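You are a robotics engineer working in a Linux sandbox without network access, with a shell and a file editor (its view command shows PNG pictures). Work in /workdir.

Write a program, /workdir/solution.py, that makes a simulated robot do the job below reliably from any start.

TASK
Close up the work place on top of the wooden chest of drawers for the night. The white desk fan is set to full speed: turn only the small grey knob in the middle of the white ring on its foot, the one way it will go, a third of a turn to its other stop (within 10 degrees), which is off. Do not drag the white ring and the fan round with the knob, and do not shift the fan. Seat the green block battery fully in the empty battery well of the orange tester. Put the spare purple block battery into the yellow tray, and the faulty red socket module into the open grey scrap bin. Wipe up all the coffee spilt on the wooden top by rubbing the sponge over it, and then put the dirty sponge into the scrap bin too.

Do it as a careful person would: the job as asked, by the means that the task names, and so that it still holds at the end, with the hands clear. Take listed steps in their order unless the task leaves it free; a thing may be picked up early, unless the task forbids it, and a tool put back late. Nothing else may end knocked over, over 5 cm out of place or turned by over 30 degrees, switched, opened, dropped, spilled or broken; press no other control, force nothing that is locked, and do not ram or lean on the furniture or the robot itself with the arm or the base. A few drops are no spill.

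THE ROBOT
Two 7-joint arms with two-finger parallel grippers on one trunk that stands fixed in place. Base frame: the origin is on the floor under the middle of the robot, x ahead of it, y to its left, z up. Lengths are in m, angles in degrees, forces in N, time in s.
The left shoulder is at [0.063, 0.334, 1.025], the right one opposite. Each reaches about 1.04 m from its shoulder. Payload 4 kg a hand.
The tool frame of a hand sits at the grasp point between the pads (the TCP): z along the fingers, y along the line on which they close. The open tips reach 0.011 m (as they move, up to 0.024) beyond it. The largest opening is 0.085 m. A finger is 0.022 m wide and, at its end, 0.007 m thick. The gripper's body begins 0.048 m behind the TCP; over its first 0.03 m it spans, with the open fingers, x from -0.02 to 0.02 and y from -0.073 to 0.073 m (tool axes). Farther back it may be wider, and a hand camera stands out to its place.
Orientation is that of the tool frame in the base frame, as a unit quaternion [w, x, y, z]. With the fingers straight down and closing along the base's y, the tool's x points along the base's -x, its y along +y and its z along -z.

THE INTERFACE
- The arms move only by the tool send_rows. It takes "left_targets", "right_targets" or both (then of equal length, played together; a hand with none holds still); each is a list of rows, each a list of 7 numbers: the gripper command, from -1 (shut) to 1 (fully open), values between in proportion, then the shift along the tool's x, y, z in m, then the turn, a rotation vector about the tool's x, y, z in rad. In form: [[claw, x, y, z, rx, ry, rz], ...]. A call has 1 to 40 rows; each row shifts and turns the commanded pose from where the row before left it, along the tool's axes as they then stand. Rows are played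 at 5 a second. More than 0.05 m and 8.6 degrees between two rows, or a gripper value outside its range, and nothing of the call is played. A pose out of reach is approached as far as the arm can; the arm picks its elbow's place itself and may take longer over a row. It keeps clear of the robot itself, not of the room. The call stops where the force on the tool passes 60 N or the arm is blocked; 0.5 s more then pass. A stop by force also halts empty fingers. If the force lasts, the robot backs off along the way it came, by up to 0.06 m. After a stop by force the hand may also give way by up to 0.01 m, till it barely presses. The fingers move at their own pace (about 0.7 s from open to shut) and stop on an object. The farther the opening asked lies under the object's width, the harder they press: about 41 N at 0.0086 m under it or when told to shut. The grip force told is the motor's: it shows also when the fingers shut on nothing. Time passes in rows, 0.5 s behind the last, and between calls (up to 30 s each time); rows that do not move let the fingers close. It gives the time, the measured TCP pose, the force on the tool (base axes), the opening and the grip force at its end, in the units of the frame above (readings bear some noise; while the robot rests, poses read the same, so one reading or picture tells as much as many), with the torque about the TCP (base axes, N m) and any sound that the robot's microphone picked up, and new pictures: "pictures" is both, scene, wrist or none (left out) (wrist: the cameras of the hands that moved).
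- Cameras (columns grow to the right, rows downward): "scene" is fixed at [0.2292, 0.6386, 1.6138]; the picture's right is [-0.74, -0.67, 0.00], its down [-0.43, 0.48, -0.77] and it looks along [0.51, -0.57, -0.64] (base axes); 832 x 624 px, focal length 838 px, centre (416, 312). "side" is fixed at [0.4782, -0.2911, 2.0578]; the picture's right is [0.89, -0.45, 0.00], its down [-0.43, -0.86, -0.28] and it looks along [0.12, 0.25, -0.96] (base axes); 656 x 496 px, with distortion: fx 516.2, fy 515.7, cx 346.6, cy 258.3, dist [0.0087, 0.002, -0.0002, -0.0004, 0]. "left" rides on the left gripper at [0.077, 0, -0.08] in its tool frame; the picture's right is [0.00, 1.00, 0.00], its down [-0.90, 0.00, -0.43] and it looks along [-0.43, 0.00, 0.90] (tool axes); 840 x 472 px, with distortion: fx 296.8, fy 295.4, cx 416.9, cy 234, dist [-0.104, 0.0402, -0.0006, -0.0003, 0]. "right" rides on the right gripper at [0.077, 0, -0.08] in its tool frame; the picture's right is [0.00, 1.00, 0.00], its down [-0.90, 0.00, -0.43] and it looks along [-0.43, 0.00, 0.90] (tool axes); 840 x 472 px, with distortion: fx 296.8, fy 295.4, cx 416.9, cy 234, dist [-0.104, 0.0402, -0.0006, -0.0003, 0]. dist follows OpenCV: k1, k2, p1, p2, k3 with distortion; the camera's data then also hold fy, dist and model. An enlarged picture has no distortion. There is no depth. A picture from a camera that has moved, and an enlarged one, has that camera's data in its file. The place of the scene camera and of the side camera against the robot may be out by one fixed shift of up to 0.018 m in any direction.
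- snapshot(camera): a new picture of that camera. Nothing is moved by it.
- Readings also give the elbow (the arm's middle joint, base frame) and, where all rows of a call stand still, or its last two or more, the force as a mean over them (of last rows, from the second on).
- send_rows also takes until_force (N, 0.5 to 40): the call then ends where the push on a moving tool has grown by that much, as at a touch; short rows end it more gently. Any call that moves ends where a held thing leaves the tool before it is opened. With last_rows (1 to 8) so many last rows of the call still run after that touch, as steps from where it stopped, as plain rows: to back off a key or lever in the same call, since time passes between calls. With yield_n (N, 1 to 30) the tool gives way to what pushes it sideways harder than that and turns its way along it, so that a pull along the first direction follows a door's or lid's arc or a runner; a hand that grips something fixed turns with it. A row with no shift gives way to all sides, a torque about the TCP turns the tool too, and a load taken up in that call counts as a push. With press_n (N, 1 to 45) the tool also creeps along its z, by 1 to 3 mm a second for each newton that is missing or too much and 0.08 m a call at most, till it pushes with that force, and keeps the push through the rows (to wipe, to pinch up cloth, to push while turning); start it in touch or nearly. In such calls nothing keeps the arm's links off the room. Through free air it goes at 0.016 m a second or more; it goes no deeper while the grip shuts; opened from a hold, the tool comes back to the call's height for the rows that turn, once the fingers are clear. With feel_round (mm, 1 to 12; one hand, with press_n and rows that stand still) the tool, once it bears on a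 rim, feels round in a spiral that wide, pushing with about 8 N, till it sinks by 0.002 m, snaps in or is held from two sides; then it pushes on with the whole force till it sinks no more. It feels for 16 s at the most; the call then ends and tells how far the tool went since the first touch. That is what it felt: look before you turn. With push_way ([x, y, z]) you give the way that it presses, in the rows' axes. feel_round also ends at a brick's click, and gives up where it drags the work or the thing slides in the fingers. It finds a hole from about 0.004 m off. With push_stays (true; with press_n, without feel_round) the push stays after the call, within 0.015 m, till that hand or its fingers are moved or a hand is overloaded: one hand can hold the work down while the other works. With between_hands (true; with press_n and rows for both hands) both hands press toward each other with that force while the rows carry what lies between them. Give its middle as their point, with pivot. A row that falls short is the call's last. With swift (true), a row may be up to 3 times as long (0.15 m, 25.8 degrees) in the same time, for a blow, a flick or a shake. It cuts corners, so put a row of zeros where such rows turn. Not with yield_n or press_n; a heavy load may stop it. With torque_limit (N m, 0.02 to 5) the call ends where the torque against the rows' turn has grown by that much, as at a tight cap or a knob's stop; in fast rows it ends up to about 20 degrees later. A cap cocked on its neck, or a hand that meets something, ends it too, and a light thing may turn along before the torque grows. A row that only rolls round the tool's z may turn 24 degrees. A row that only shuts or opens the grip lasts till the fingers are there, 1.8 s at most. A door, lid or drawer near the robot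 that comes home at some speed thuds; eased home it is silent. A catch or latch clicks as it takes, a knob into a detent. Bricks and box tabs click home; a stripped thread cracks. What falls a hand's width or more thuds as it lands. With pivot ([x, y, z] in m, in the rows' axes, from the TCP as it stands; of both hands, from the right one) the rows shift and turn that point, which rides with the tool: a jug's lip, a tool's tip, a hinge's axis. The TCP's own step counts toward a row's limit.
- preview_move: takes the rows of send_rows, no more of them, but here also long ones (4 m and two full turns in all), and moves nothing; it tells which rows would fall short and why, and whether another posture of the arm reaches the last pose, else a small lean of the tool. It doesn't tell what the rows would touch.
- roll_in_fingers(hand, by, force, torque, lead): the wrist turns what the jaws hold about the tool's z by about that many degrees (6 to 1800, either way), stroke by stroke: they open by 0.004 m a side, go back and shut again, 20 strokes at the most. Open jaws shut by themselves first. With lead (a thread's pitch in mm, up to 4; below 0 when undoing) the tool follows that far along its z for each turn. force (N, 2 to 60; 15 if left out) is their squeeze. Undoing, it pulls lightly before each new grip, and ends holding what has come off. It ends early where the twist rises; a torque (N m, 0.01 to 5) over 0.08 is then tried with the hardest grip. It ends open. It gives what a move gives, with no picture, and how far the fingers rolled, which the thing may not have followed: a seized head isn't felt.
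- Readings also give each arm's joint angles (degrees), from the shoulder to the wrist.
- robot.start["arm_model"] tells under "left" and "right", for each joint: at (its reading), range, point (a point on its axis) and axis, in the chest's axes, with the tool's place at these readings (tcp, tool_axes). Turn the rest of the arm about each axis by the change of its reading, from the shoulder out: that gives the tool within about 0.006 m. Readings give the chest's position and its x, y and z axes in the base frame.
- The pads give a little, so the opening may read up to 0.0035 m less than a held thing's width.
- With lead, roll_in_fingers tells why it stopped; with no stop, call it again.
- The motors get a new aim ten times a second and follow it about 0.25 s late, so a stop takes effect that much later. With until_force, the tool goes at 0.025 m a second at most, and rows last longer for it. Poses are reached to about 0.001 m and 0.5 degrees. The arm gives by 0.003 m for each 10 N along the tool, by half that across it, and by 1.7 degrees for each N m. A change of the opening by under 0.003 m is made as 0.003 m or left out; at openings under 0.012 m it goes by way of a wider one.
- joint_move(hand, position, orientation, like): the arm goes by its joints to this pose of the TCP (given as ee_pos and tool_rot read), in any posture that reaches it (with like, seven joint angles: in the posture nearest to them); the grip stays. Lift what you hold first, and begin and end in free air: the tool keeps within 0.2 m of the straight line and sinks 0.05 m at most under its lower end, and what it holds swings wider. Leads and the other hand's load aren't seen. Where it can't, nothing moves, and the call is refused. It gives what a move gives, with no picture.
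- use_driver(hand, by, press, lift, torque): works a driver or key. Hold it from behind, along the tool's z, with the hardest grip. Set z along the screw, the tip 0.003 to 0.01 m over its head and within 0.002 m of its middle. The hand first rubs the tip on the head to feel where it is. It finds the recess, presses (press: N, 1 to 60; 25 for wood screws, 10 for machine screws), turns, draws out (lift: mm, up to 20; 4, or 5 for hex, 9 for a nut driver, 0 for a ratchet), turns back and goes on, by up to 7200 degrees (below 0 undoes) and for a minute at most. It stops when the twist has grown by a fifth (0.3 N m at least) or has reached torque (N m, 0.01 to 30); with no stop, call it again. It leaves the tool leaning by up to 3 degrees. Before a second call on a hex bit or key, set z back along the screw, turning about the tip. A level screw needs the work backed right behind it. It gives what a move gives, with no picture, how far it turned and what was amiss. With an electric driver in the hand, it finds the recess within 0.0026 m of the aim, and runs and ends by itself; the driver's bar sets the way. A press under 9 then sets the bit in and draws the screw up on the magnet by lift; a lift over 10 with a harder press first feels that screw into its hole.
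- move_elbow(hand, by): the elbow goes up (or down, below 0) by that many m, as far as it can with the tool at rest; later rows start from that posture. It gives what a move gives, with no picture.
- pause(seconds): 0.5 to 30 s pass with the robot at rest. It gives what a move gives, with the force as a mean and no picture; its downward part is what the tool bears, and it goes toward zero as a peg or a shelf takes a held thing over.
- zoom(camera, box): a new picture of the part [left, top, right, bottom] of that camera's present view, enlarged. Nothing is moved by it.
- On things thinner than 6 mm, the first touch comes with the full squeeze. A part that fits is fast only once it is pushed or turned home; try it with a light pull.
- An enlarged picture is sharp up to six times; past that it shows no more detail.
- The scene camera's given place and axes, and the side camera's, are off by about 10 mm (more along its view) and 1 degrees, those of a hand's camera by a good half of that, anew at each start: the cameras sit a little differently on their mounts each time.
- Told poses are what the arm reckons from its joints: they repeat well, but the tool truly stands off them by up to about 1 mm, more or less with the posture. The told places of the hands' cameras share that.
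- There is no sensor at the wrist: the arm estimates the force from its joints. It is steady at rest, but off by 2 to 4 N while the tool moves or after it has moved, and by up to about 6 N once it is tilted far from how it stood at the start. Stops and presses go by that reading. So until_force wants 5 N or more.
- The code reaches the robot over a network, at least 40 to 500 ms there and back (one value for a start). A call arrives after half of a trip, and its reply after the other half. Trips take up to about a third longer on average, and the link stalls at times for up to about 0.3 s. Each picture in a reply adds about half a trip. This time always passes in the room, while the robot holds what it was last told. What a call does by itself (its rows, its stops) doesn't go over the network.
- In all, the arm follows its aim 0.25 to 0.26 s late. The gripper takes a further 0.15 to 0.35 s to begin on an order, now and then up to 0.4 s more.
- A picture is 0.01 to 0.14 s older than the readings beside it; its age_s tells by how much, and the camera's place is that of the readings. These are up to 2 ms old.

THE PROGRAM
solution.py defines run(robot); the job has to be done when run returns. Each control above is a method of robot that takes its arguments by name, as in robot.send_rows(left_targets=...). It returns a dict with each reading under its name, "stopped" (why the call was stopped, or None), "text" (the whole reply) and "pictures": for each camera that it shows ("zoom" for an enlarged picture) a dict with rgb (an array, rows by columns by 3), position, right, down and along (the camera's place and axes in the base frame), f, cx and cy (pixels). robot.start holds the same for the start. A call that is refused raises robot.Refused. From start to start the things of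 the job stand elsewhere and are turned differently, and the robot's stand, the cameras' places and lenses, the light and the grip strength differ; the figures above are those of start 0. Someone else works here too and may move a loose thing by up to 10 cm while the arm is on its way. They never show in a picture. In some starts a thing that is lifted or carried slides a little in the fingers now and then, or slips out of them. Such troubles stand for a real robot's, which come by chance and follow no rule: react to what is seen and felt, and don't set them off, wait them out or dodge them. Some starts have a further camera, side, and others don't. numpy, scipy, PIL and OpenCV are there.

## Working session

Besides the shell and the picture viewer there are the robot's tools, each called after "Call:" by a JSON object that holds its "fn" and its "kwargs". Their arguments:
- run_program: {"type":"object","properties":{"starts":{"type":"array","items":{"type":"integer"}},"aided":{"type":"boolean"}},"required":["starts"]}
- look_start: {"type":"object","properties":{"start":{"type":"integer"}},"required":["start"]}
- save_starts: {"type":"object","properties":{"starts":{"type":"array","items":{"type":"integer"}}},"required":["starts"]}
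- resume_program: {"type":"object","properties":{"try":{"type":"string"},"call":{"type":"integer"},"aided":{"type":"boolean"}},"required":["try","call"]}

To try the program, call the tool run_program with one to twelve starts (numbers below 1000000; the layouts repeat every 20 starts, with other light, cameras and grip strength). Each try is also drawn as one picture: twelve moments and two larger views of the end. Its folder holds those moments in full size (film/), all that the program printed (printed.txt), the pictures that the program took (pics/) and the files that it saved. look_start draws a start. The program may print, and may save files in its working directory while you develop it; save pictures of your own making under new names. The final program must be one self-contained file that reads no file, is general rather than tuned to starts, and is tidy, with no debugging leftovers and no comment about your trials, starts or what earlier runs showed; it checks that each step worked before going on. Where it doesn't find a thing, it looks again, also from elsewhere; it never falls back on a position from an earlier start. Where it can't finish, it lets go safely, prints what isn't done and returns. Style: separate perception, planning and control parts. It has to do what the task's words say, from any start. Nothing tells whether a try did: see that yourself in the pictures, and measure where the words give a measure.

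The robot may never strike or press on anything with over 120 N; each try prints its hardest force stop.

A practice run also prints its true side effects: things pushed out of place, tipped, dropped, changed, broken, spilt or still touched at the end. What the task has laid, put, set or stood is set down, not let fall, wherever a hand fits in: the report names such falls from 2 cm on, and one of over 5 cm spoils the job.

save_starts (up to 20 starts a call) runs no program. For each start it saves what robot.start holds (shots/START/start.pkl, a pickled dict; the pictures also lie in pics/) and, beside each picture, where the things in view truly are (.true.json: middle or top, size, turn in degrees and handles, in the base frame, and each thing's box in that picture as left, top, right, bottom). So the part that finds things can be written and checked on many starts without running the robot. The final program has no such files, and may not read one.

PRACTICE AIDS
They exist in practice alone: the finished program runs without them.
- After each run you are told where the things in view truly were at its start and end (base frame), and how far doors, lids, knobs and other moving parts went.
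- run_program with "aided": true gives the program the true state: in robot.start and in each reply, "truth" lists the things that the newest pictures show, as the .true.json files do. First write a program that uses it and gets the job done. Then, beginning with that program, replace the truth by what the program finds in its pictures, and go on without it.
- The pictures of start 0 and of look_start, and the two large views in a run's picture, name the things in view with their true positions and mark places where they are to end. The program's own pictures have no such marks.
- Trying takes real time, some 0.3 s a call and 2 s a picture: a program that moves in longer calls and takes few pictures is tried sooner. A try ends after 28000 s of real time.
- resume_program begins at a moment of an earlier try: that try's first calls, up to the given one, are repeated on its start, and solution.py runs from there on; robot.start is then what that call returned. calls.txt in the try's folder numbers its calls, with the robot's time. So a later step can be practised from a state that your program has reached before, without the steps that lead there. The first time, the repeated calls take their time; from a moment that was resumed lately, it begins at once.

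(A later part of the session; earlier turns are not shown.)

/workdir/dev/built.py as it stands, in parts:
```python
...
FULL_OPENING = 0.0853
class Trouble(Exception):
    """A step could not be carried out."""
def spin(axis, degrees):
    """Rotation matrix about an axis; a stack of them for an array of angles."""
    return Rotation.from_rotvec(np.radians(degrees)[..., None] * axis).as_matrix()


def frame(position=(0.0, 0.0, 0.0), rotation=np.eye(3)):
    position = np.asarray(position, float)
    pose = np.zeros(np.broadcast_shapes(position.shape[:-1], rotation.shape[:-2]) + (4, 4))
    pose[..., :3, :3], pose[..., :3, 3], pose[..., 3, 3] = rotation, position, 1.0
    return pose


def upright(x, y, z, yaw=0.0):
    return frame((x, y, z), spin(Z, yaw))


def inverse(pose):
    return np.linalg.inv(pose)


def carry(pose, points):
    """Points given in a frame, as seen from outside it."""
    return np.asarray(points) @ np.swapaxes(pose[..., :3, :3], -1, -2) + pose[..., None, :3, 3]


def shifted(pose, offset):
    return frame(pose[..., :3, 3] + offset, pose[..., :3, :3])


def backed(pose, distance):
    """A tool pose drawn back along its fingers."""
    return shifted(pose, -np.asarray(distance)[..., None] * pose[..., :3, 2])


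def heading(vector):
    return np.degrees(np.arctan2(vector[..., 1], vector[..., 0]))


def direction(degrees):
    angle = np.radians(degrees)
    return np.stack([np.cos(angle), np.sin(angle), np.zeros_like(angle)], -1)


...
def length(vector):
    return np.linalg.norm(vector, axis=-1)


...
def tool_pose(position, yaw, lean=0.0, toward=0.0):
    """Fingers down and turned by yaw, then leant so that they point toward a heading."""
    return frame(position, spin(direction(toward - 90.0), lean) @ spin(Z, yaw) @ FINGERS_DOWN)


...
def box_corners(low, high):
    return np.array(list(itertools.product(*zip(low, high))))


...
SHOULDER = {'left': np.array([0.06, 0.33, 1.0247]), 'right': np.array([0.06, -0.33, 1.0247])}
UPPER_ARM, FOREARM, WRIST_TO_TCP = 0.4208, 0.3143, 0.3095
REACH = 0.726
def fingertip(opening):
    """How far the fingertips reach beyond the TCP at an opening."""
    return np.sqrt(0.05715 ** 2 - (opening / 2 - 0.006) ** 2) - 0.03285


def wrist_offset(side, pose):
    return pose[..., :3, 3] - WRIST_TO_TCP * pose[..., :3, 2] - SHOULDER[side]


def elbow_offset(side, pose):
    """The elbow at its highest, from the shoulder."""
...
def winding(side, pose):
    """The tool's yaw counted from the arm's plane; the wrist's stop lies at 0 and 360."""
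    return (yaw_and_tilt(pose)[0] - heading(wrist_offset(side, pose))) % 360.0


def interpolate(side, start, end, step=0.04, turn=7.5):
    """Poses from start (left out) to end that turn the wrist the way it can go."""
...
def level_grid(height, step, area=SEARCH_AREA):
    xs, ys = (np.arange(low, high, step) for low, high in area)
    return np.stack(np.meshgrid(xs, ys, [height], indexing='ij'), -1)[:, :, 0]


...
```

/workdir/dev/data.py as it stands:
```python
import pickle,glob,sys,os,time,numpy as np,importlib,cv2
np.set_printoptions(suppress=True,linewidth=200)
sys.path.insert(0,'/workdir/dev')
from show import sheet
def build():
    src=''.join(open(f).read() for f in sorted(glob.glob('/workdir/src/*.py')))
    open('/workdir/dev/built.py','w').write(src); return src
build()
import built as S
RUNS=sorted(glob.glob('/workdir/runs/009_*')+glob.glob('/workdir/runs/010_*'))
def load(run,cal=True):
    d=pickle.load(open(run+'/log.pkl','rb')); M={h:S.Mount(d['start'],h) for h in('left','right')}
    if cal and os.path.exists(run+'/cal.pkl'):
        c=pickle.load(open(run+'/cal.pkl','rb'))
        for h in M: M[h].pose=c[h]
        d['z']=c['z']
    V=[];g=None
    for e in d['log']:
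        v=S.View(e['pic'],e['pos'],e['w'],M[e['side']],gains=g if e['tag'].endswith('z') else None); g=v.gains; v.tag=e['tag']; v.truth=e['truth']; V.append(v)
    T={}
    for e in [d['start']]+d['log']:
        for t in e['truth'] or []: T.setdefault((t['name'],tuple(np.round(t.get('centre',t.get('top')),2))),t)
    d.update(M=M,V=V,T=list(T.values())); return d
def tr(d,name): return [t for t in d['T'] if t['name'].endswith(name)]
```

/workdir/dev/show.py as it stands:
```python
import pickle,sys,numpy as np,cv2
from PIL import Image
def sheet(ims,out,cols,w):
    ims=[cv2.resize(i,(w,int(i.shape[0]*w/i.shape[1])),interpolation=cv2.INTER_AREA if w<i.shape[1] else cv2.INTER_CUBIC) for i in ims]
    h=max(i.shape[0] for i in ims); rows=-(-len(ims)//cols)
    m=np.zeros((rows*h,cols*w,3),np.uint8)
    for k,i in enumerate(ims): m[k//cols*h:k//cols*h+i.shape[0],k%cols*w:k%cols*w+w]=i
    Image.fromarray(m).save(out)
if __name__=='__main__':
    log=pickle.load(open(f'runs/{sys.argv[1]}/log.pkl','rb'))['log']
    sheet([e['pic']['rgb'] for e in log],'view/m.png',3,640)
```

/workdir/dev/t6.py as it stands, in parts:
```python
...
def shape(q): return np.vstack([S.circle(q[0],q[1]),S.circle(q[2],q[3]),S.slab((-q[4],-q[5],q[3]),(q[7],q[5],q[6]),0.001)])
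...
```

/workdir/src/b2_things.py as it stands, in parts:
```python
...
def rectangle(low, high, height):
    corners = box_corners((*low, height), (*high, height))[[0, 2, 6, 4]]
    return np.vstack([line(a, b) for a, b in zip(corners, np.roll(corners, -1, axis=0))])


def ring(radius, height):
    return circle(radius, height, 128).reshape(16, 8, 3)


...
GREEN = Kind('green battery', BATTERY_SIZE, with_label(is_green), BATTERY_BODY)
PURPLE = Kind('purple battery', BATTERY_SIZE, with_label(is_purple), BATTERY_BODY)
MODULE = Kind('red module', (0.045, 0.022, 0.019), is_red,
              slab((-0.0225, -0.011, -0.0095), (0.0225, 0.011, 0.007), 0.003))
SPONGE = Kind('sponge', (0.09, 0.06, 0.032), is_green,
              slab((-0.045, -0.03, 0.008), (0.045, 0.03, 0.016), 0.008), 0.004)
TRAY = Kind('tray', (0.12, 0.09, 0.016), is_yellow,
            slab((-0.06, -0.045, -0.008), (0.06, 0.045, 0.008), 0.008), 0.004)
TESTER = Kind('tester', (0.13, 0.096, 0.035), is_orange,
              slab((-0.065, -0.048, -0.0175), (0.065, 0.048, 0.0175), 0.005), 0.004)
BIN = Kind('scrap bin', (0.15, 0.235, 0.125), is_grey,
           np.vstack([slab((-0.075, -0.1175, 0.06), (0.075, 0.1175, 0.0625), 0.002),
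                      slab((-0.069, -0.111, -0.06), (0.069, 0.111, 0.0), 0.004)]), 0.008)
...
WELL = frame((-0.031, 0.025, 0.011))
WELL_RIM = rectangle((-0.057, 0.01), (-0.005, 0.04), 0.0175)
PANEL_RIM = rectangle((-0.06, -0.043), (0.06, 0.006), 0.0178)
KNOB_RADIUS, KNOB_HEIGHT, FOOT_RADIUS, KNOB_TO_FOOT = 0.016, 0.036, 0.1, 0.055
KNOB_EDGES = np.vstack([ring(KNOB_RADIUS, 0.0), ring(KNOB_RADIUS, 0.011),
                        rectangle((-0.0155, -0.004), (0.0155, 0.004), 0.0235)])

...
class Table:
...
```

```bash
cd /workdir; python3 - <<'E'
s=open('src/b2_things.py').read()
s=s.replace("""KNOB_EDGES = np.vstack([ring(KNOB_RADIUS, 0.0), ring(KNOB_RADIUS, 0.011),
                        rectangle((-0.0155, -0.004), (0.0155, 0.004), 0.0235)])""","""KNOB_EDGES = np.vstack([ring(0.017, 0.0), ring(KNOB_RADIUS, 0.011),
                        rectangle((-0.0155, -0.0045), (0.0155, 0.0045), 0.0235)])""")
s=s.replace("WELL_RIM = rectangle((-0.057, 0.01), (-0.005, 0.04), 0.0175)","WELL_RIM = rectangle((-0.0567, 0.0103), (-0.0053, 0.0397), 0.0175)")
s=s.replace("rectangle((-0.06, -0.043), (0.06, 0.006), 0.0178)","rectangle((-0.0586, -0.0424), (0.0604, 0.0066), 0.0178)")
open('src/b2_things.py','w').write(s)
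E
cat > src/c_planning.py <<'E'


# ======================================================================================
# Planning
# ======================================================================================

SIDES = ('right', 'left')
LOOSE = (SPONGE, MODULE, PURPLE, GREEN)
TRAY_FLOOR = BIN_FLOOR = 0.003
BIN_INSIDE = np.array([0.067, 0.097])
FINGER_ROOM, RELEASE_ROOM = 0.02, 0.011
HOVER = 0.07


@dataclass
class Solid:
    """A box or an upright cylinder that the hand keeps a margin from."""
    pose: np.ndarray
    size: tuple
    margin: float
    cylinder: bool = False
    rounding: float = 0.0

    def distance(self, points):
        local = np.abs((points - self.pose[:3, 3].astype(np.float32)) @ self.pose[:3, :3].astype(np.float32))
        half = np.array(self.size, np.float32) / 2 - self.rounding
        if self.cylinder:
            beyond = [np.hypot(local[..., 0], local[..., 1]) - half[0], local[..., 2] - half[2]]
        else:
            beyond = [local[..., k] - half[k] for k in range(3)]
        outside = np.sqrt(sum(np.maximum(part, 0) ** 2 for part in beyond))
        return outside + np.minimum(np.max(beyond, axis=0), 0) - self.rounding - self.margin


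def walls(pose, size, thickness, margin):
    long, wide, high = size
    return [Solid(pose @ frame(sign * (size[k] - thickness[k]) / 2 * axis), wall, margin)
            for k, (axis, wall) in enumerate([(X, (thickness[0], wide, high)), (Y, (long, thickness[1], high))])
            for sign in (-1, 1)]


@dataclass
class Scene:
    """What is known of the work place."""
    table: Table
    fan: np.ndarray = None
    poses: dict = field(default_factory=dict)
    clutter: list = field(default_factory=list)
    tray_contents: list = field(default_factory=list)
    coffee: np.ndarray = field(default_factory=lambda: np.zeros((0, 3)))

    def solids(self, without=()):
        table, middle = self.table, (self.table.low + self.table.high) / 2
        depth, width = table.high - table.low
        solids = [Solid(upright(table.high[0] + 0.1, middle[1], 1.0), (0.2, 3.0, 2.0), 0.0)]
        solids += [Solid(upright(middle[0], middle[1] + side * (width / 2 + 0.1), 1.0), (depth, 0.2, 2.0), 0.0)
                   for side in (-1, 1)]
        if 'table' not in without:
            solids.append(Solid(upright(*middle, table.height - 0.3), (depth + 0.02, width, 0.6), 0.001))
        solids += [Solid(pose, size, 0.003) for pose, size in self.clutter]
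        if self.fan is not None and 'fan' not in without:
            solids += self.fan_solids()
        for kind, pose in self.poses.items():
            if kind in without:
                continue
            if kind is BIN:
                solids += walls(pose, kind.size, (0.005, 0.016), 0.004)
            elif kind is TRAY:
                solids += walls(pose, kind.size, (0.003, 0.003), 0.002)
                solids.append(Solid(pose @ frame((0, 0, -0.007)), (0.12, 0.09, 0.002), 0.0))
                solids += [Solid(place, size, 0.001) for place, size in self.tray_contents]
            elif kind is TESTER:
                solids.append(Solid(pose, kind.size, 0.002, rounding=0.003))
                solids.append(Solid(pose @ frame((0, -0.018, 0.02)), (0.11, 0.03, 0.014), 0.003))
                solids.append(Solid(pose @ frame((0.012, 0.022, 0.02)), (0.018, 0.018, 0.012), 0.002))
            else:
                solids.append(Solid(pose, kind.size, 0.002))
        return solids

    def fan_solids(self):
        def part(offset, diameter, height, margin, level=False, rounding=0.0):
            pose = self.fan @ frame(offset, spin(Y, 90.0 * level))
            return Solid(pose, (diameter, diameter, height), margin, True, rounding)
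        return [part((KNOB_TO_FOOT, 0, 0.011), 2 * FOOT_RADIUS, 0.022, 0.002, rounding=0.008),
                part((0, 0, 0.03), 0.076, 0.06, 0.003),
                part((0.09, 0, 0.12), 0.06, 0.24, 0.005),
                part((0.033, 0, 0.265), 0.274, 0.1, 0.01, True, 0.04),
                part((0.13, 0, 0.265), 0.13, 0.14, 0.01, True, 0.02)]


def hand_spheres(opening):
    """The hand and wrist as spheres in the tool frame: x, y, z and radius."""
    half, tip = 500 * opening, 1000 * fingertip(opening)
    link = np.linspace((half + 26, tip - 49), (61, -62 - 0.66 * half), 4)
    finger = [((-7.5, 0, 7.5), [half + 3.5], tip - np.arange(3.5, 38, 6.5), 3.6),
              ((-4, 4), [half + 7], tip - np.arange(14, 40, 8), 7),
              ((-11, 0, 11), [half + 10], (tip - 46, tip - 58), 8),
              ((-6, 6), [half + 18], [tip - 44], 8)] + [((-7, 7), [y], [z], 8) for y, z in link]
    groups = finger + [(xs, -np.array(ys), zs, radius) for xs, ys, zs, radius in finger] + [
        ([0], (-36, -12, 12, 36), (-68, -88), 21), ((-20, 20), (-19, 19), [-108], 12), ((-26, 26), [0], [-108], 12),
        ([0], [0], (-125, -150, -180, -210), 40), ([0], [0], (-245, -280, -315), 50),
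        ([-49], (-12, 0, 12), (-91, -103, -116), 8),
        ((72, 91), (-15, 0, 15), (-91, -109), 9), ([52], [0], [-116], 16),
        ((45, 63), (-30, 0, 30), [-153], 17)]
    return np.array([(*centre, radius) for *axes, radius in groups for centre in itertools.product(*axes)]) / 1000


def box_spheres(pose, size):
    radius = min(size) / 4
    axes = [np.linspace(radius - side / 2, side / 2 - radius, int(np.ceil(side / radius / 1.8))) for side in size]
    centres = carry(pose, list(itertools.product(*axes)))
    return np.column_stack([centres, np.full(len(centres), radius)])


def clearance(poses, spheres, solids, most=0.03):
    """For each pose, the least room between some spheres and the solids' margins."""
    least = np.full(len(poses), most)
    radii = spheres[:, 3].astype(np.float32)
    for first in range(0, len(poses), 400):
        centres = carry(poses[first:first + 400], spheres[:, :3]).astype(np.float32)
        middle = (centres.max(axis=0) + centres.min(axis=0)) / 2
        spread = length(centres.max(axis=0) - middle) + radii
        for solid in solids:
            near = solid.distance(middle) - spread < most
            if near.any():
                room = (solid.distance(centres[:, near]) - radii[near]).min(axis=1)
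                least[first:first + 400] = np.minimum(least[first:first + 400], room)
    return least


def joint_angles(side, poses):
    """The joint angles that give tool poses with the elbow at its highest."""
    elbow = elbow_offset(side, poses)
    upper, fore = elbow / UPPER_ARM, wrist_offset(side, poses) - elbow
    fore = fore / length(fore)[..., None]
    azimuth = heading(wrist_offset(side, poses))
    across = direction(azimuth + 90)
    wrist = np.stack([np.cross(across, fore), across, fore], -2) @ poses[..., :3, :3]
    sign = 1 if side == 'right' else -1
    return np.stack([sign * azimuth,
                     np.degrees(np.arctan2((upper * direction(azimuth)).sum(-1), upper[..., 2])),
                     np.zeros_like(azimuth),
                     np.degrees(np.arccos(np.clip((upper * fore).sum(-1), -1, 1))),
                     -sign * heading(wrist[..., 2]),
                     np.degrees(np.arccos(np.clip(wrist[..., 2, 2], -1, 1))),
                     sign * heading(wrist[..., 2, :])], -1)


def strain(side, poses):
    """The cost of holding tool poses: infinite where the arm cannot or should not."""
    joints, span = joint_angles(side, poses), length(wrist_offset(side, poses))
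    shoulder, roll, bend, twist = joints[..., 1], np.abs(joints[..., 4]), joints[..., 5], np.abs(joints[..., 6])
    wound = np.abs(winding(side, poses) - 180)
    possible = ((span < REACH) & (span > 0.3) & (shoulder > 9) & (bend < 108) & (roll < 105)
                & (twist < 158) & (wound < 160))
    cost = (0.1 * np.maximum(span - 0.7, 0) + 1e-4 * np.maximum(np.maximum(twist, wound) - 135, 0)
            + 1e-4 * np.maximum(roll - 60, 0) + 2e-4 * np.maximum(25 - bend, 0))
    return np.where(possible, cost, np.inf)


def tightness(room):
    return np.where(room < 0, np.inf, 0.8 * np.maximum(0.006 - room, 0))


# ---- Ways through the air ----

def within_reach(side, poses):
    """Draws poses toward the shoulder, at their height, as far as the arm's reach asks."""
    wrist = wrist_offset(side, poses)
    excess = length(wrist[..., :2]) - np.sqrt(np.maximum(REACH ** 2 - wrist[..., 2] ** 2, 0))
    return shifted(poses, -np.maximum(excess, 0)[..., None] * direction(heading(wrist)))


def chain(side, waypoints, step, turn):
    return np.vstack([within_reach(side, interpolate(side, a, b, step, turn))
                      for a, b in zip(waypoints, waypoints[1:])])


def route(side, start, end, spheres, solids):
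    """Waypoints from start to end that keep clear of the solids, as low and short as may be."""
    def raised(pose, height, front=np.inf):
        offset = max(height - pose[2, 3], 0) * Z + min(front - pose[0, 3], 0) * X
        return within_reach(side, shifted(pose, offset))

    def price(waypoints):
        path = chain(side, waypoints, 0.012, 4.0)
        room = clearance(path, spheres, solids)
        if room.min() < needed:
            return np.inf
        awkward = np.mean(~np.isfinite(strain(side, path)))
        return length(np.diff(path[:, :3, 3], axis=0)).sum() + np.maximum(0.022 - room, 0).sum() * 4 + 0.3 * awkward

    needed = min(0.004, clearance(np.array([start, end]), spheres, solids).min() - 0.0005)
    low = min(start[2, 3], end[2, 3])
    options = [[start, end]] + [[start, raised(start, low + rise, front), raised(end, low + rise, front), end]
                                for rise in (0.03, 0.06, 0.1, 0.15) for front in (np.inf, 0.62)]
    random = np.random.default_rng(0)
    for _ in range(8):
        prices = [price(waypoints) for waypoints in options]
        if min(prices) < np.inf:
            return options[int(np.argmin(prices))]
        options = [[start] + [within_reach(side, shifted(pose, random.uniform((-0.18, -0.15, 0), (0.03, 0.15, 0.2))))
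                              for pose in (start, end)] + [end] for _ in range(15)]
    raise Trouble('no clear way for the hand')


def vantage(side, target, scene, now, spheres, distance=0.24, away_from=()):
    """A tool pose, near the present one, from which the hand's camera sees a point freely."""
    azimuth = heading(target - SHOULDER[side])
    options = np.array(list(itertools.product(range(30, 331, 20), (0, 15, 30, 45), (-25, 0, 25), (1.0, 1.3))))
    yaw, lean, aside, far = options.T
    poses = tool_pose(target, azimuth + yaw, lean, azimuth + aside)
    eye = np.array([0.077, 0.0, -0.08])
    sight = np.array([[-0.1, 0.0, 1.0], [0.1, 0.0, 1.0], [-0.2, 0.0, 1.0]])
    poses = np.vstack([poses @ frame(-eye - distance * far[:, None] * line) for line in sight])
    eyes = carry(poses, [eye])[:, 0]
    slant = length((eyes - target)[:, :2]) / (eyes - target)[:, 2]
    cost = (strain(side, poses) + 0.01 * slant ** 2 + 0.01 * np.tile(far, len(sight))
            + 2e-5 * np.abs(winding(side, poses) - winding(side, now)))
    for other in away_from:
        cost += 0.5 * np.maximum(0.1 - length(eyes - other), 0)
    solids = scene.solids()
    sights = np.linspace(eyes, target + 0.02 * Z, 40, axis=1)
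    for solid in solids:
        cost += 0.05 * (solid.distance(sights).min(axis=1) < 0.002)
    for k in np.argsort(cost)[:150]:
        if np.isfinite(cost[k]) and clearance(poses[k:k + 1], spheres, solids)[0] > 0.02:
            return poses[k], cost[k]
    return None, np.inf


# ---- Taking things and letting them go ----

@dataclass
class Grasp:
    """A way to hold a thing: its pose in the tool frame, and its width between the pads."""
    held: np.ndarray
    width: float
    cost: float


@dataclass
class Release:
    """Where the hand lets go, and where it comes from and goes back to."""
    pose: np.ndarray
    entry: np.ndarray
    cost: float
    fall: float = 0.0


@dataclass
class Transfer:
    side: str
    grasp: Grasp
    release: Release
    cost: float
    goal: object


def grip_opening(kind, width):
    """The opening at which a thing of some width is held."""
    return 0.72 * width if kind is SPONGE else width


def grasps_of(kind, pose, gaps=(0.004,), pitches=(0, 15, 30, 45, 60), shares=(0, 0.5, 1)):
    """Grasps on a resting thing; the fingertips stay a gap above its underside."""
    size, up = np.array(kind.size), np.abs(pose[2, :3]).argmax()
    pad = np.array(list(itertools.product(np.arange(-0.01, 0.011, 0.002), [0], -np.arange(0.001, 0.036, 0.002))))
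    grasps = []
    for closing, along in itertools.permutations(set(range(3)) - {up}):
        width, slack = size[closing], size[along] / 2 - 0.009
        if width > 0.065:
            continue
        tip = fingertip(grip_opening(kind, width))
        for sign, gap, pitch, share in itertools.product(
                (-1, 1), gaps, {s * p for p in pitches for s in (-1, 1)},
                {s * p for p in shares for s in (-1, 1)} if slack > 0.008 else [0]):
            across = sign * pose[:3, closing]
            rotation = np.column_stack([np.cross(across, -Z), across, -Z]) @ spin(Y, pitch)
            rise = gap + 0.011 * abs(rotation[2, 0]) - 0.006 * rotation[2, 2] - size[up] / 2
            point = pose[:3, 3] + share * slack * pose[:3, along] + rise * Z
            held = inverse(frame(point - (tip - 0.006) * rotation[:, 2], rotation)) @ pose
            touching = (np.abs(carry(inverse(held), pad + tip * Z)) < size / 2).all(axis=1).sum() * 4e-6
            deepest = carry(held, box_corners(-size / 2, size / 2))[:, 2].min()
            if touching > 0.9e-4 and deepest > -0.04:
                cost = 0.005 * (pitch / 60) ** 2 + 0.003 * abs(share) + 0.008 * (width > size[along])
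                grasps.append(Grasp(held, width, cost + 20 * max(2.4e-4 - touching, 0)))
    return sorted(grasps, key=lambda grasp: grasp.cost)


def working_spheres(kind, width, room):
    """The hand opened some room wider than a thing, and its tips once they have closed on it."""
    closed = hand_spheres(grip_opening(kind, width))
    return np.vstack([hand_spheres(min(width + room, FULL_OPENING)), closed[closed[:, 2] > closed[:, 2].max() - 0.008]])


def approach_room(kind):
    return 0.013 if kind is SPONGE else FINGER_ROOM


def take_costs(side, kind, poses, grasps, solids):
    """The cost of each grasp (columns) on a thing at each of some poses (rows)."""
    tools = poses[:, None] @ inverse(np.array([grasp.held for grasp in grasps]))
    flat = tools.reshape(-1, 4, 4)
    cost = np.maximum(strain(side, flat), strain(side, backed(flat, 0.03))).reshape(tools.shape[:2])
    cost[~np.isfinite(strain(side, within_reach(side, backed(flat, HOVER)))).reshape(cost.shape)] = np.inf
    widths = np.array([grasp.width for grasp in grasps])
    for width in set(widths):
        spheres = working_spheres(kind, width, approach_room(kind))
        for back in (0.0, 0.015, 0.035, HOVER):
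            alive = np.isfinite(cost) & (widths == width)
            cost[alive] += tightness(clearance(backed(tools[alive], back), spheres, solids, 0.006)) / (1 + 99 * back)
    return cost + [grasp.cost for grasp in grasps]


def flat_releases(side, kind, grasps, places, place_costs, solids, rise, room=RELEASE_ROOM, tries=40):
    """For each grasp, the best of some places to lay the thing down in, coming from above."""
    releases = []
    for grasp in grasps:
        tools = places @ inverse(grasp.held)
        cost = place_costs + np.maximum(strain(side, tools), strain(side, shifted(tools, rise * Z)))
        best = np.argsort(cost)[:tries]
        best = best[np.isfinite(cost[best])]
        spheres = working_spheres(kind, grasp.width, room)
        for share in (0.0, 0.4, 1.0):
            cost[best] += tightness(clearance(shifted(tools[best], share * rise * Z), spheres, solids, 0.006)) / 2
            best = best[np.isfinite(cost[best])]
        k = best[cost[best].argmin()] if len(best) else None
        releases.append(None if k is None else Release(tools[k], shifted(tools[k], rise * Z), cost[k]))
    return releases


def lying(kind, grasps_from, xs, ys, level, yaws):
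    """Poses of a thing that rests on the same face as in another pose."""
    x, y, yaw = (values.ravel() for values in np.meshgrid(xs, ys, yaws))
    rise = np.abs(grasps_from[2, :3]) @ kind.size / 2
    return frame(np.column_stack([x, y, np.full(len(x), level + rise)]), spin(Z, yaw) @ grasps_from[:3, :3])


class Goal:
    """Where a thing is to go: the grasps that suit it, and how it is let go there."""
    container = None

    def __init__(self, kind):
        self.kind = kind

    def grasps(self, pose):
        return grasps_of(self.kind, pose)

    def releases(self, side, grasps, pose, scene):
        raise NotImplementedError


class IntoWell(Goal):
    container = TESTER

    def grasps(self, pose):
        grasps = grasps_of(self.kind, pose, (0.0095,), (0, 7, 14), (0,)) if abs(pose[2, 2]) > 0.9 else []
        return [replace(grasp, cost=grasp.cost + 0.01 * (grasp.held[0, 0] > 0))
                for grasp in grasps if grasp.width == self.kind.size[1]]

    def releases(self, side, grasps, pose, scene):
        over = scene.poses[TESTER] @ WELL @ frame(0.009 * Z, spin(X, 0.0 if pose[2, 2] > 0 else 180.0))
        return flat_releases(side, self.kind, grasps, over[None], 0.0, scene.solids([self.kind]), 0.025, 0.006)


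class IntoTray(Goal):
    container = TRAY

    def releases(self, side, grasps, pose, scene):
        solids, tray = scene.solids([self.kind]), scene.poses[TRAY]
        places = tray @ lying(self.kind, pose, np.arange(-0.042, 0.043, 0.006), np.arange(-0.024, 0.025, 0.006),
                              TRAY_FLOOR - TRAY.size[2] / 2, np.arange(0.0, 360.0, 15.0))
        beside = walls(tray, (*TRAY.size[:2], 0.1), (0.003, 0.003), 0.003)
        beside += [Solid(place, (*size[:2], 0.1), 0.003) for place, size in scene.tray_contents]
        room = clearance(places, box_spheres(frame(), self.kind.size), beside, 0.01)
        return flat_releases(side, self.kind, grasps, places[room > 0], 0.5 * (0.01 - room[room > 0]), solids, 0.03)


class OntoTable(Goal):
    """A free spot of the top, where a thing is laid down to be taken anew."""

    def __init__(self, kind, places, costs):
        super().__init__(kind)
        self.places, self.costs = places, costs

    def releases(self, side, grasps, pose, scene):
        return flat_releases(side, self.kind, grasps, self.places, self.costs, scene.solids([self.kind]), 0.04)


class IntoBin(Goal):
    container = BIN

    def releases(self, side, grasps, pose, scene):
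        """Slides the hand in along many lines, then along more lines around the best of them."""
        random, solids = np.random.default_rng(0), scene.solids([self.kind, 'fan'])
        azimuth = heading(scene.poses[BIN][:3, 3] - SHOULDER[side])
        releases = [None] * len(grasps)
        for width in {grasp.width for grasp in grasps}:
            group = [k for k, grasp in enumerate(grasps) if grasp.width == width]
            spheres = working_spheres(self.kind, width, RELEASE_ROOM)
            lines = random.uniform((-0.06, -0.085, 0, 0, azimuth - 60), (0.06, 0.085, 360, 55, azimuth + 60), (5000, 5))
            for scatter in (1.0, 0.5, 0.25):
                lines, deepest, efforts = self.slide_in(side, lines, spheres, solids, scene.poses[BIN])
                if not len(lines):
                    break
                seeds = []
                for k in group:
                    tools, costs, falls = self.let_go(deepest, grasps[k], scene.poses[BIN])
                    costs += efforts
                    n = costs.argmin()
                    if costs[n] < (releases[k].cost if releases[k] else np.inf):
                        rise = scene.poses[BIN][2, 3] + BIN.size[2] / 2 + 0.02 - self.corners(tools[n], grasps[k])[:, 2].min()
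                        releases[k] = Release(tools[n], backed(tools[n], rise / -tools[n, 2, 2]), costs[n], falls[n])
                    seeds += [(costs[m] + grasps[k].cost, m) for m in np.argsort(costs)[:3]]
                chosen = list(dict.fromkeys(m for _, m in sorted(seeds)))[:24]
                noise = random.normal(0, scatter, (40, len(chosen), 5)) * (0.01, 0.015, 12, 6, 12)
                lines = (lines[chosen] + noise).reshape(-1, 5)
        return releases

    @staticmethod
    def slide_in(side, lines, spheres, solids, container):
        """How deep the hand gets along each line: x and y in the bin, yaw, lean and its heading."""
        tools = tool_pose(carry(container, np.pad(lines[:, :2], ((0, 0), (0, 1)))), *lines[:, 2:].T)
        usable = np.isfinite(strain(side, backed(tools, 0.04)))
        lines, tools = lines[usable], backed(tools[usable], 0.1 / -tools[usable, 2, 2])
        moving, steps = np.arange(len(tools)), np.zeros(len(tools))
        for _ in range(14):
            room = np.minimum(clearance(tools[moving], spheres, solids, 0.04),
                              2 * (REACH - 0.001 - length(wrist_offset(side, tools[moving]))))
            moving, room = moving[room > 0.0012], room[room > 0.0012]
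            tools[moving] = backed(tools[moving], -room)
            steps[moving] += 1
        effort = np.where(steps > 0, strain(side, tools), np.inf)
        return lines[np.isfinite(effort)], tools[np.isfinite(effort)], effort[np.isfinite(effort)]

    def corners(self, tools, grasp):
        half = np.array(self.kind.size) / 2
        return carry(tools @ grasp.held, box_corners(-half, half))

    def let_go(self, deepest, grasp, container):
        """For each line: the pose to let go in, its cost, and how far the thing falls from it."""
        floor, rim = container[2, 3] - BIN.size[2] / 2 + BIN_FLOOR, container[2, 3] + BIN.size[2] / 2
        fingers = deepest[:, :3, 2]
        gap = self.corners(deepest, grasp)[..., 2].min(axis=1) - floor - 0.002
        tools = backed(deepest, np.minimum(gap, 0) / fingers[:, 2])
        corners = self.corners(tools, grasp)
        at_rim = corners + (rim - corners[..., 2:]) / fingers[:, None, 2:] * fingers[:, None]
        room = (BIN_INSIDE - np.abs(carry(inverse(container), np.hstack([corners, at_rim]))[..., :2])).min(axis=(1, 2))
        fall = np.maximum(corners[..., 2].mean(axis=1) - floor - min(self.kind.size) / 2, 0)
        return tools, tightness(room - 0.002) + 0.7 * fall + 0.5 * np.maximum(gap, 0), fall


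class ForWiping(Goal):
    """The sponge is taken by its middle, so that it can be pressed flat on the top."""

    def grasps(self, pose):
        return grasps_of(self.kind, pose, (0.009,), (0, 12, 24), (0,)) if abs(pose[2, 2]) > 0.9 else []

    def releases(self, side, grasps, pose, scene):
        releases, wet = [], scene.coffee[::4]
        for grasp in grasps:
            strokes, left = plan_strokes(side, grasp, pose, wet, scene, 0.014)
            cost = 0.1 * left / len(wet) + 0.002 * len(strokes)
            releases.append(Release(strokes[0][0], shifted(strokes[0][0], 0.03 * Z), cost) if strokes else None)
        return releases


def plan_strokes(side, grasp, pose, wet, scene, step=0.007):
    """Straight strokes (pairs of tool poses) that rub over wet points; also how many stay wet."""
    table, solids = scene.table, scene.solids([SPONGE, 'table'])
    spheres = np.vstack([hand_spheres(grip_opening(SPONGE, grasp.width)), box_spheres(grasp.held, SPONGE.size)])
    rubbing = np.array(SPONGE.size[:2]) / 2 - (0.009, 0.011)
    lanes = []
    for yaw in range(0, 360, 30):
        axes = spin(Z, yaw)
        local = wet @ axes
        us, vs = (np.arange(local[:, k].min() - 0.03, local[:, k].max() + 0.031, step) for k in (0, 1))
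        cells = np.stack(np.meshgrid(us, vs, [table.height + SPONGE.size[2] / 2], indexing='ij'), -1)[:, :, 0]
        flat = axes @ spin(Z, -heading(pose[:, 0])) @ pose[:3, :3]
        tools = frame(cells @ axes.T, flat) @ inverse(grasp.held)
        free = np.isfinite(strain(side, shifted(tools, 0.03 * Z).reshape(-1, 4, 4))).reshape(cells.shape[:2])
        free &= (cells @ axes.T)[..., 0] > table.low[0] + 0.025
        free[free] = clearance(shifted(tools[free], -0.003 * Z), spheres, solids, 0.008) > 0.005
        for way in (0, 1):
            for row in range(free.shape[1 - way]):
                line = np.take(free, row, axis=1 - way)
                edges = np.flatnonzero(np.diff(np.pad(line, 1).astype(int))).reshape(-1, 2)
                for first, last in edges[np.diff(edges)[:, 0] * step > 0.025]:
                    run = np.take(cells, row, axis=1 - way)[first:last]
                    offset = np.abs(local[:, :2] - np.clip(local, run[0], run[-1])[:, :2])
                    lanes.append(((offset < rubbing).all(axis=1), local[:, way], run[:, way],
                                  np.take(tools, row, axis=1 - way)[first:last], rubbing[way], offset[:, 1 - way]))
    strokes, left = [], np.ones(len(wet), bool)
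    while lanes and left.any() and len(strokes) < 6:
        def worth(lane):
            turning = abs(winding(side, lane[3][0]) - winding(side, strokes[-1][0])) if strokes else 0.0
            gained = (1 - 4 * lane[5])[lane[0] & left].sum()
            return gained * (1 - turning / 400) * (1 - 30 * strain(side, lane[3][0]))
        covered, position, run, tools, half, _ = max(
            sorted(lanes, key=lambda lane: -(lane[0] & left).sum())[:150], key=worth)
        if not (covered & left).any():
            break
        ends = position[covered & left].min() - 0.4 * half, position[covered & left].max() + 0.4 * half
        first, last = (np.abs(run - end).argmin() for end in ends)
        strokes.append((tools[first], tools[last]))
        left &= ~covered
    return strokes, left.sum()


def best_transfer(goal, pose, grasps, scene, releases=None):
    """The cheapest hand, grasp and release that bring a thing from a pose to a goal."""
    best, solids = None, scene.solids([goal.kind])
    for side in SIDES if grasps else ():
        takes = take_costs(side, goal.kind, pose[None], grasps, solids)[0]
        usable = np.argsort(takes)[:np.isfinite(takes).sum()]
        if releases:
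            options = [releases[side][k] for k in usable]
        else:
            options = goal.releases(side, [grasps[k] for k in usable[:30]], pose, scene)
        for k, release in zip(usable, options):
            if release and (best is None or takes[k] + release.cost < best.cost):
                best = Transfer(side, grasps[k], release, takes[k] + release.cost, goal)
    return best


def free_places(kind, scene):
    """Poses in which a thing lies flat on the top with room around it, and dry."""
    table, solids = scene.table, scene.solids([kind, 'table'])
    xs, ys = table.low[0] + np.arange(0.06, 0.27, 0.035), np.arange(table.low[1] + 0.2, table.high[1] - 0.2, 0.035)
    spots = lying(kind, frame(), xs, ys, table.height, [0.0])
    room = clearance(spots, np.array([[0, 0, 0, kind.size[0] / 2]]), solids, 0.05)
    if len(scene.coffee):
        apart = length(spots[:, None, :2, 3] - scene.coffee[::3, :2]).min(axis=1)
        room = np.minimum(room, 4 * (apart - kind.size[0] / 2 - 0.005))
    order = np.argsort(-np.minimum(room, 0.04) + 0.03 * length(spots[:, :3, 3] - scene.poses[kind][:3, 3]))
    chosen = []
    for k in order[room[order] > 0.008]:
        if all(length(spots[k, :3, 3] - other[:3, 3]) > 0.06 for other in chosen):
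            chosen.append(spots[k])
    return np.array([spot @ upright(0, 0, 0, yaw) for spot in chosen[:8] for yaw in range(0, 360, 20)]).reshape(-1, 4, 4)


def plan_transfer(goal, scene, may_regrasp=True):
    """Brings a thing to its goal, or first to a free spot where it can be taken better."""
    kind, pose = goal.kind, scene.poses[goal.kind]
    lies_flat = abs(pose[2, 2]) > 0.9
    flat = pose if lies_flat else upright(*pose[:3, 3])
    grasps = goal.grasps(flat)
    releases = {side: goal.releases(side, grasps, flat, scene) for side in SIDES}
    direct = best_transfer(goal, pose, grasps, scene, releases) if lies_flat else \
        best_transfer(goal, pose, goal.grasps(pose), scene)
    ranked = sorted(((grasp.cost + release.cost, side, k) for side in SIDES
                     for k, (grasp, release) in enumerate(zip(grasps, releases[side])) if release))[:12]
    extra = 0.018
    if not ranked or direct and (not may_regrasp or direct.cost < ranked[0][0] + extra):
        return direct
    places = free_places(kind, scene) @ frame(rotation=spin(X, 180.0 * (flat[2, 2] < 0)))
    if not len(places):
        return direct
    onward = np.min([take_costs(side, kind, places, [grasps[k]], scene.solids([kind]))[:, 0] + releases[side][k].cost
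                     for _, side, k in ranked], axis=0)
    staged = best_transfer(OntoTable(kind, places, onward + extra), pose, grasps_of(kind, pose, (0.004, 0.008)), scene)
    return min(filter(None, (direct, staged)), key=lambda transfer: transfer.cost, default=None)
E
cat > dev/t8.py <<'E'
from data import *
import json
def scene_of(s):
    T={}
    for f in sorted(glob.glob(f'/workdir/shots/{s}/pics/*.true.json')):
        for t in json.load(open(f))['things']: T[(t['name'],tuple(t.get('centre',t.get('top'))))]=t
    g=lambda n:[t for t in T.values() if t['name'].endswith(n)]
    K=np.array(g('dial')[0]['centre']); o=np.array([K[0]-.697,K[1]+.413,0]); sc=S.Scene(S.Table(.84,np.array([.54,-.6])+o[:2],np.array([.995,.6])+o[:2]),S.upright(K[0],K[1],.84,-15))
    P=lambda t:S.upright(*t['centre'],t['yaw'])
    st=pickle.load(open(f'/workdir/shots/{s}/start.pkl','rb'))
    b=g('block battery'); c=np.array(g('sponge')[0]['corners']); e=max(c[1]-c[0],c[2]-c[1],key=S.length)
    sc.poses={S.TESTER:S.upright(*(o+[.65,-.09,.8575]),180),S.TRAY:P(g('tray')[0]),S.BIN:S.shifted(P(g('bin')[0]),.0005*S.Z),S.MODULE:S.shifted(P(g('module')[0]),.0005*S.Z),S.GREEN:S.shifted(P(b[0]),.0005*S.Z),S.PURPLE:S.shifted(P(b[1]),.0005*S.Z),S.SPONGE:S.upright(*g('sponge')[0]['centre'],S.heading(e))}
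    sc.clutter=[(S.upright(*(o+[.67,.47,.851])),(.234,.174,.022))]; sc.tray_contents=[(S.upright(*(o+[.834,-.069,.845]),20),(.028,.01,.006))]
    gr=S.level_grid(.84,.002).reshape(-1,3); sc.coffee=gr[S.length(gr-(o+[.68,.13,.84]))<.048]
    return sc
def desc(t):
    if t is None: return 'NONE'
    h=t.grasp.held; lean=np.degrees(np.arccos(-t.release.pose[2,2])); up=np.abs(h[2,:3])
    return f"{t.side[0]} w{t.grasp.width*1000:.0f} p{np.degrees(np.arccos(min(1,up[2]))):.0f} L{lean:.0f} c{t.cost*1000:.0f} f{t.release.fall*1000:.0f}"
if __name__=='__main__':
  for s in map(int,sys.argv[1:]):
    sc=scene_of(s); o=[]
    for goal in (S.IntoWell(S.GREEN),S.IntoTray(S.PURPLE),S.IntoBin(S.MODULE),S.ForWiping(S.SPONGE),S.IntoBin(S.SPONGE)):
        t0=time.time(); t=S.plan_transfer(goal,sc); x=''
        if t and t.goal is not goal:
            sc.poses[goal.kind]=t.release.pose@t.grasp.held; x='*'+t.side[0]+' '; t=S.plan_transfer(goal,sc,False)
        o.append(x+desc(t)+f' {time.time()-t0:.0f}s')
        if not isinstance(goal,S.ForWiping): del sc.poses[goal.kind]
    print(s,' | '.join(o),flush=True)
E
cd dev; timeout 550 python3 t8.py 0 6 19 2>&1 | tail -12
```

```text
0 r w26 p7 L7 c5 f0 0s | *r r w26 p30 L30 c8 f0 1s | l w22 p15 L36 c15 f11 1s | l w60 p0 L0 c6 f0 2s | l w60 p30 L27 c27 f24 1s
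6 *r r w26 p7 L7 c5 f0 0s | r w26 p30 L30 c10 f0 0s | *r l w22 p60 L44 c67 f51 1s | l w60 p12 L12 c6 f0 2s | *l l w60 p45 L44 c91 f80 1s
/workdir/dev/built.py:1282: RuntimeWarning: invalid value encountered in scalar multiply
  return gained * (1 - turning / 400) * (1 - 30 * strain(side, lane[3][0]))
19 r w26 p7 L7 c5 f0 0s | r w26 p30 L30 c9 f0 0s | NONE 1s | l w60 p0 L0 c6 f0 2s | *l l w60 p60 L36 c39 f33 1s
```

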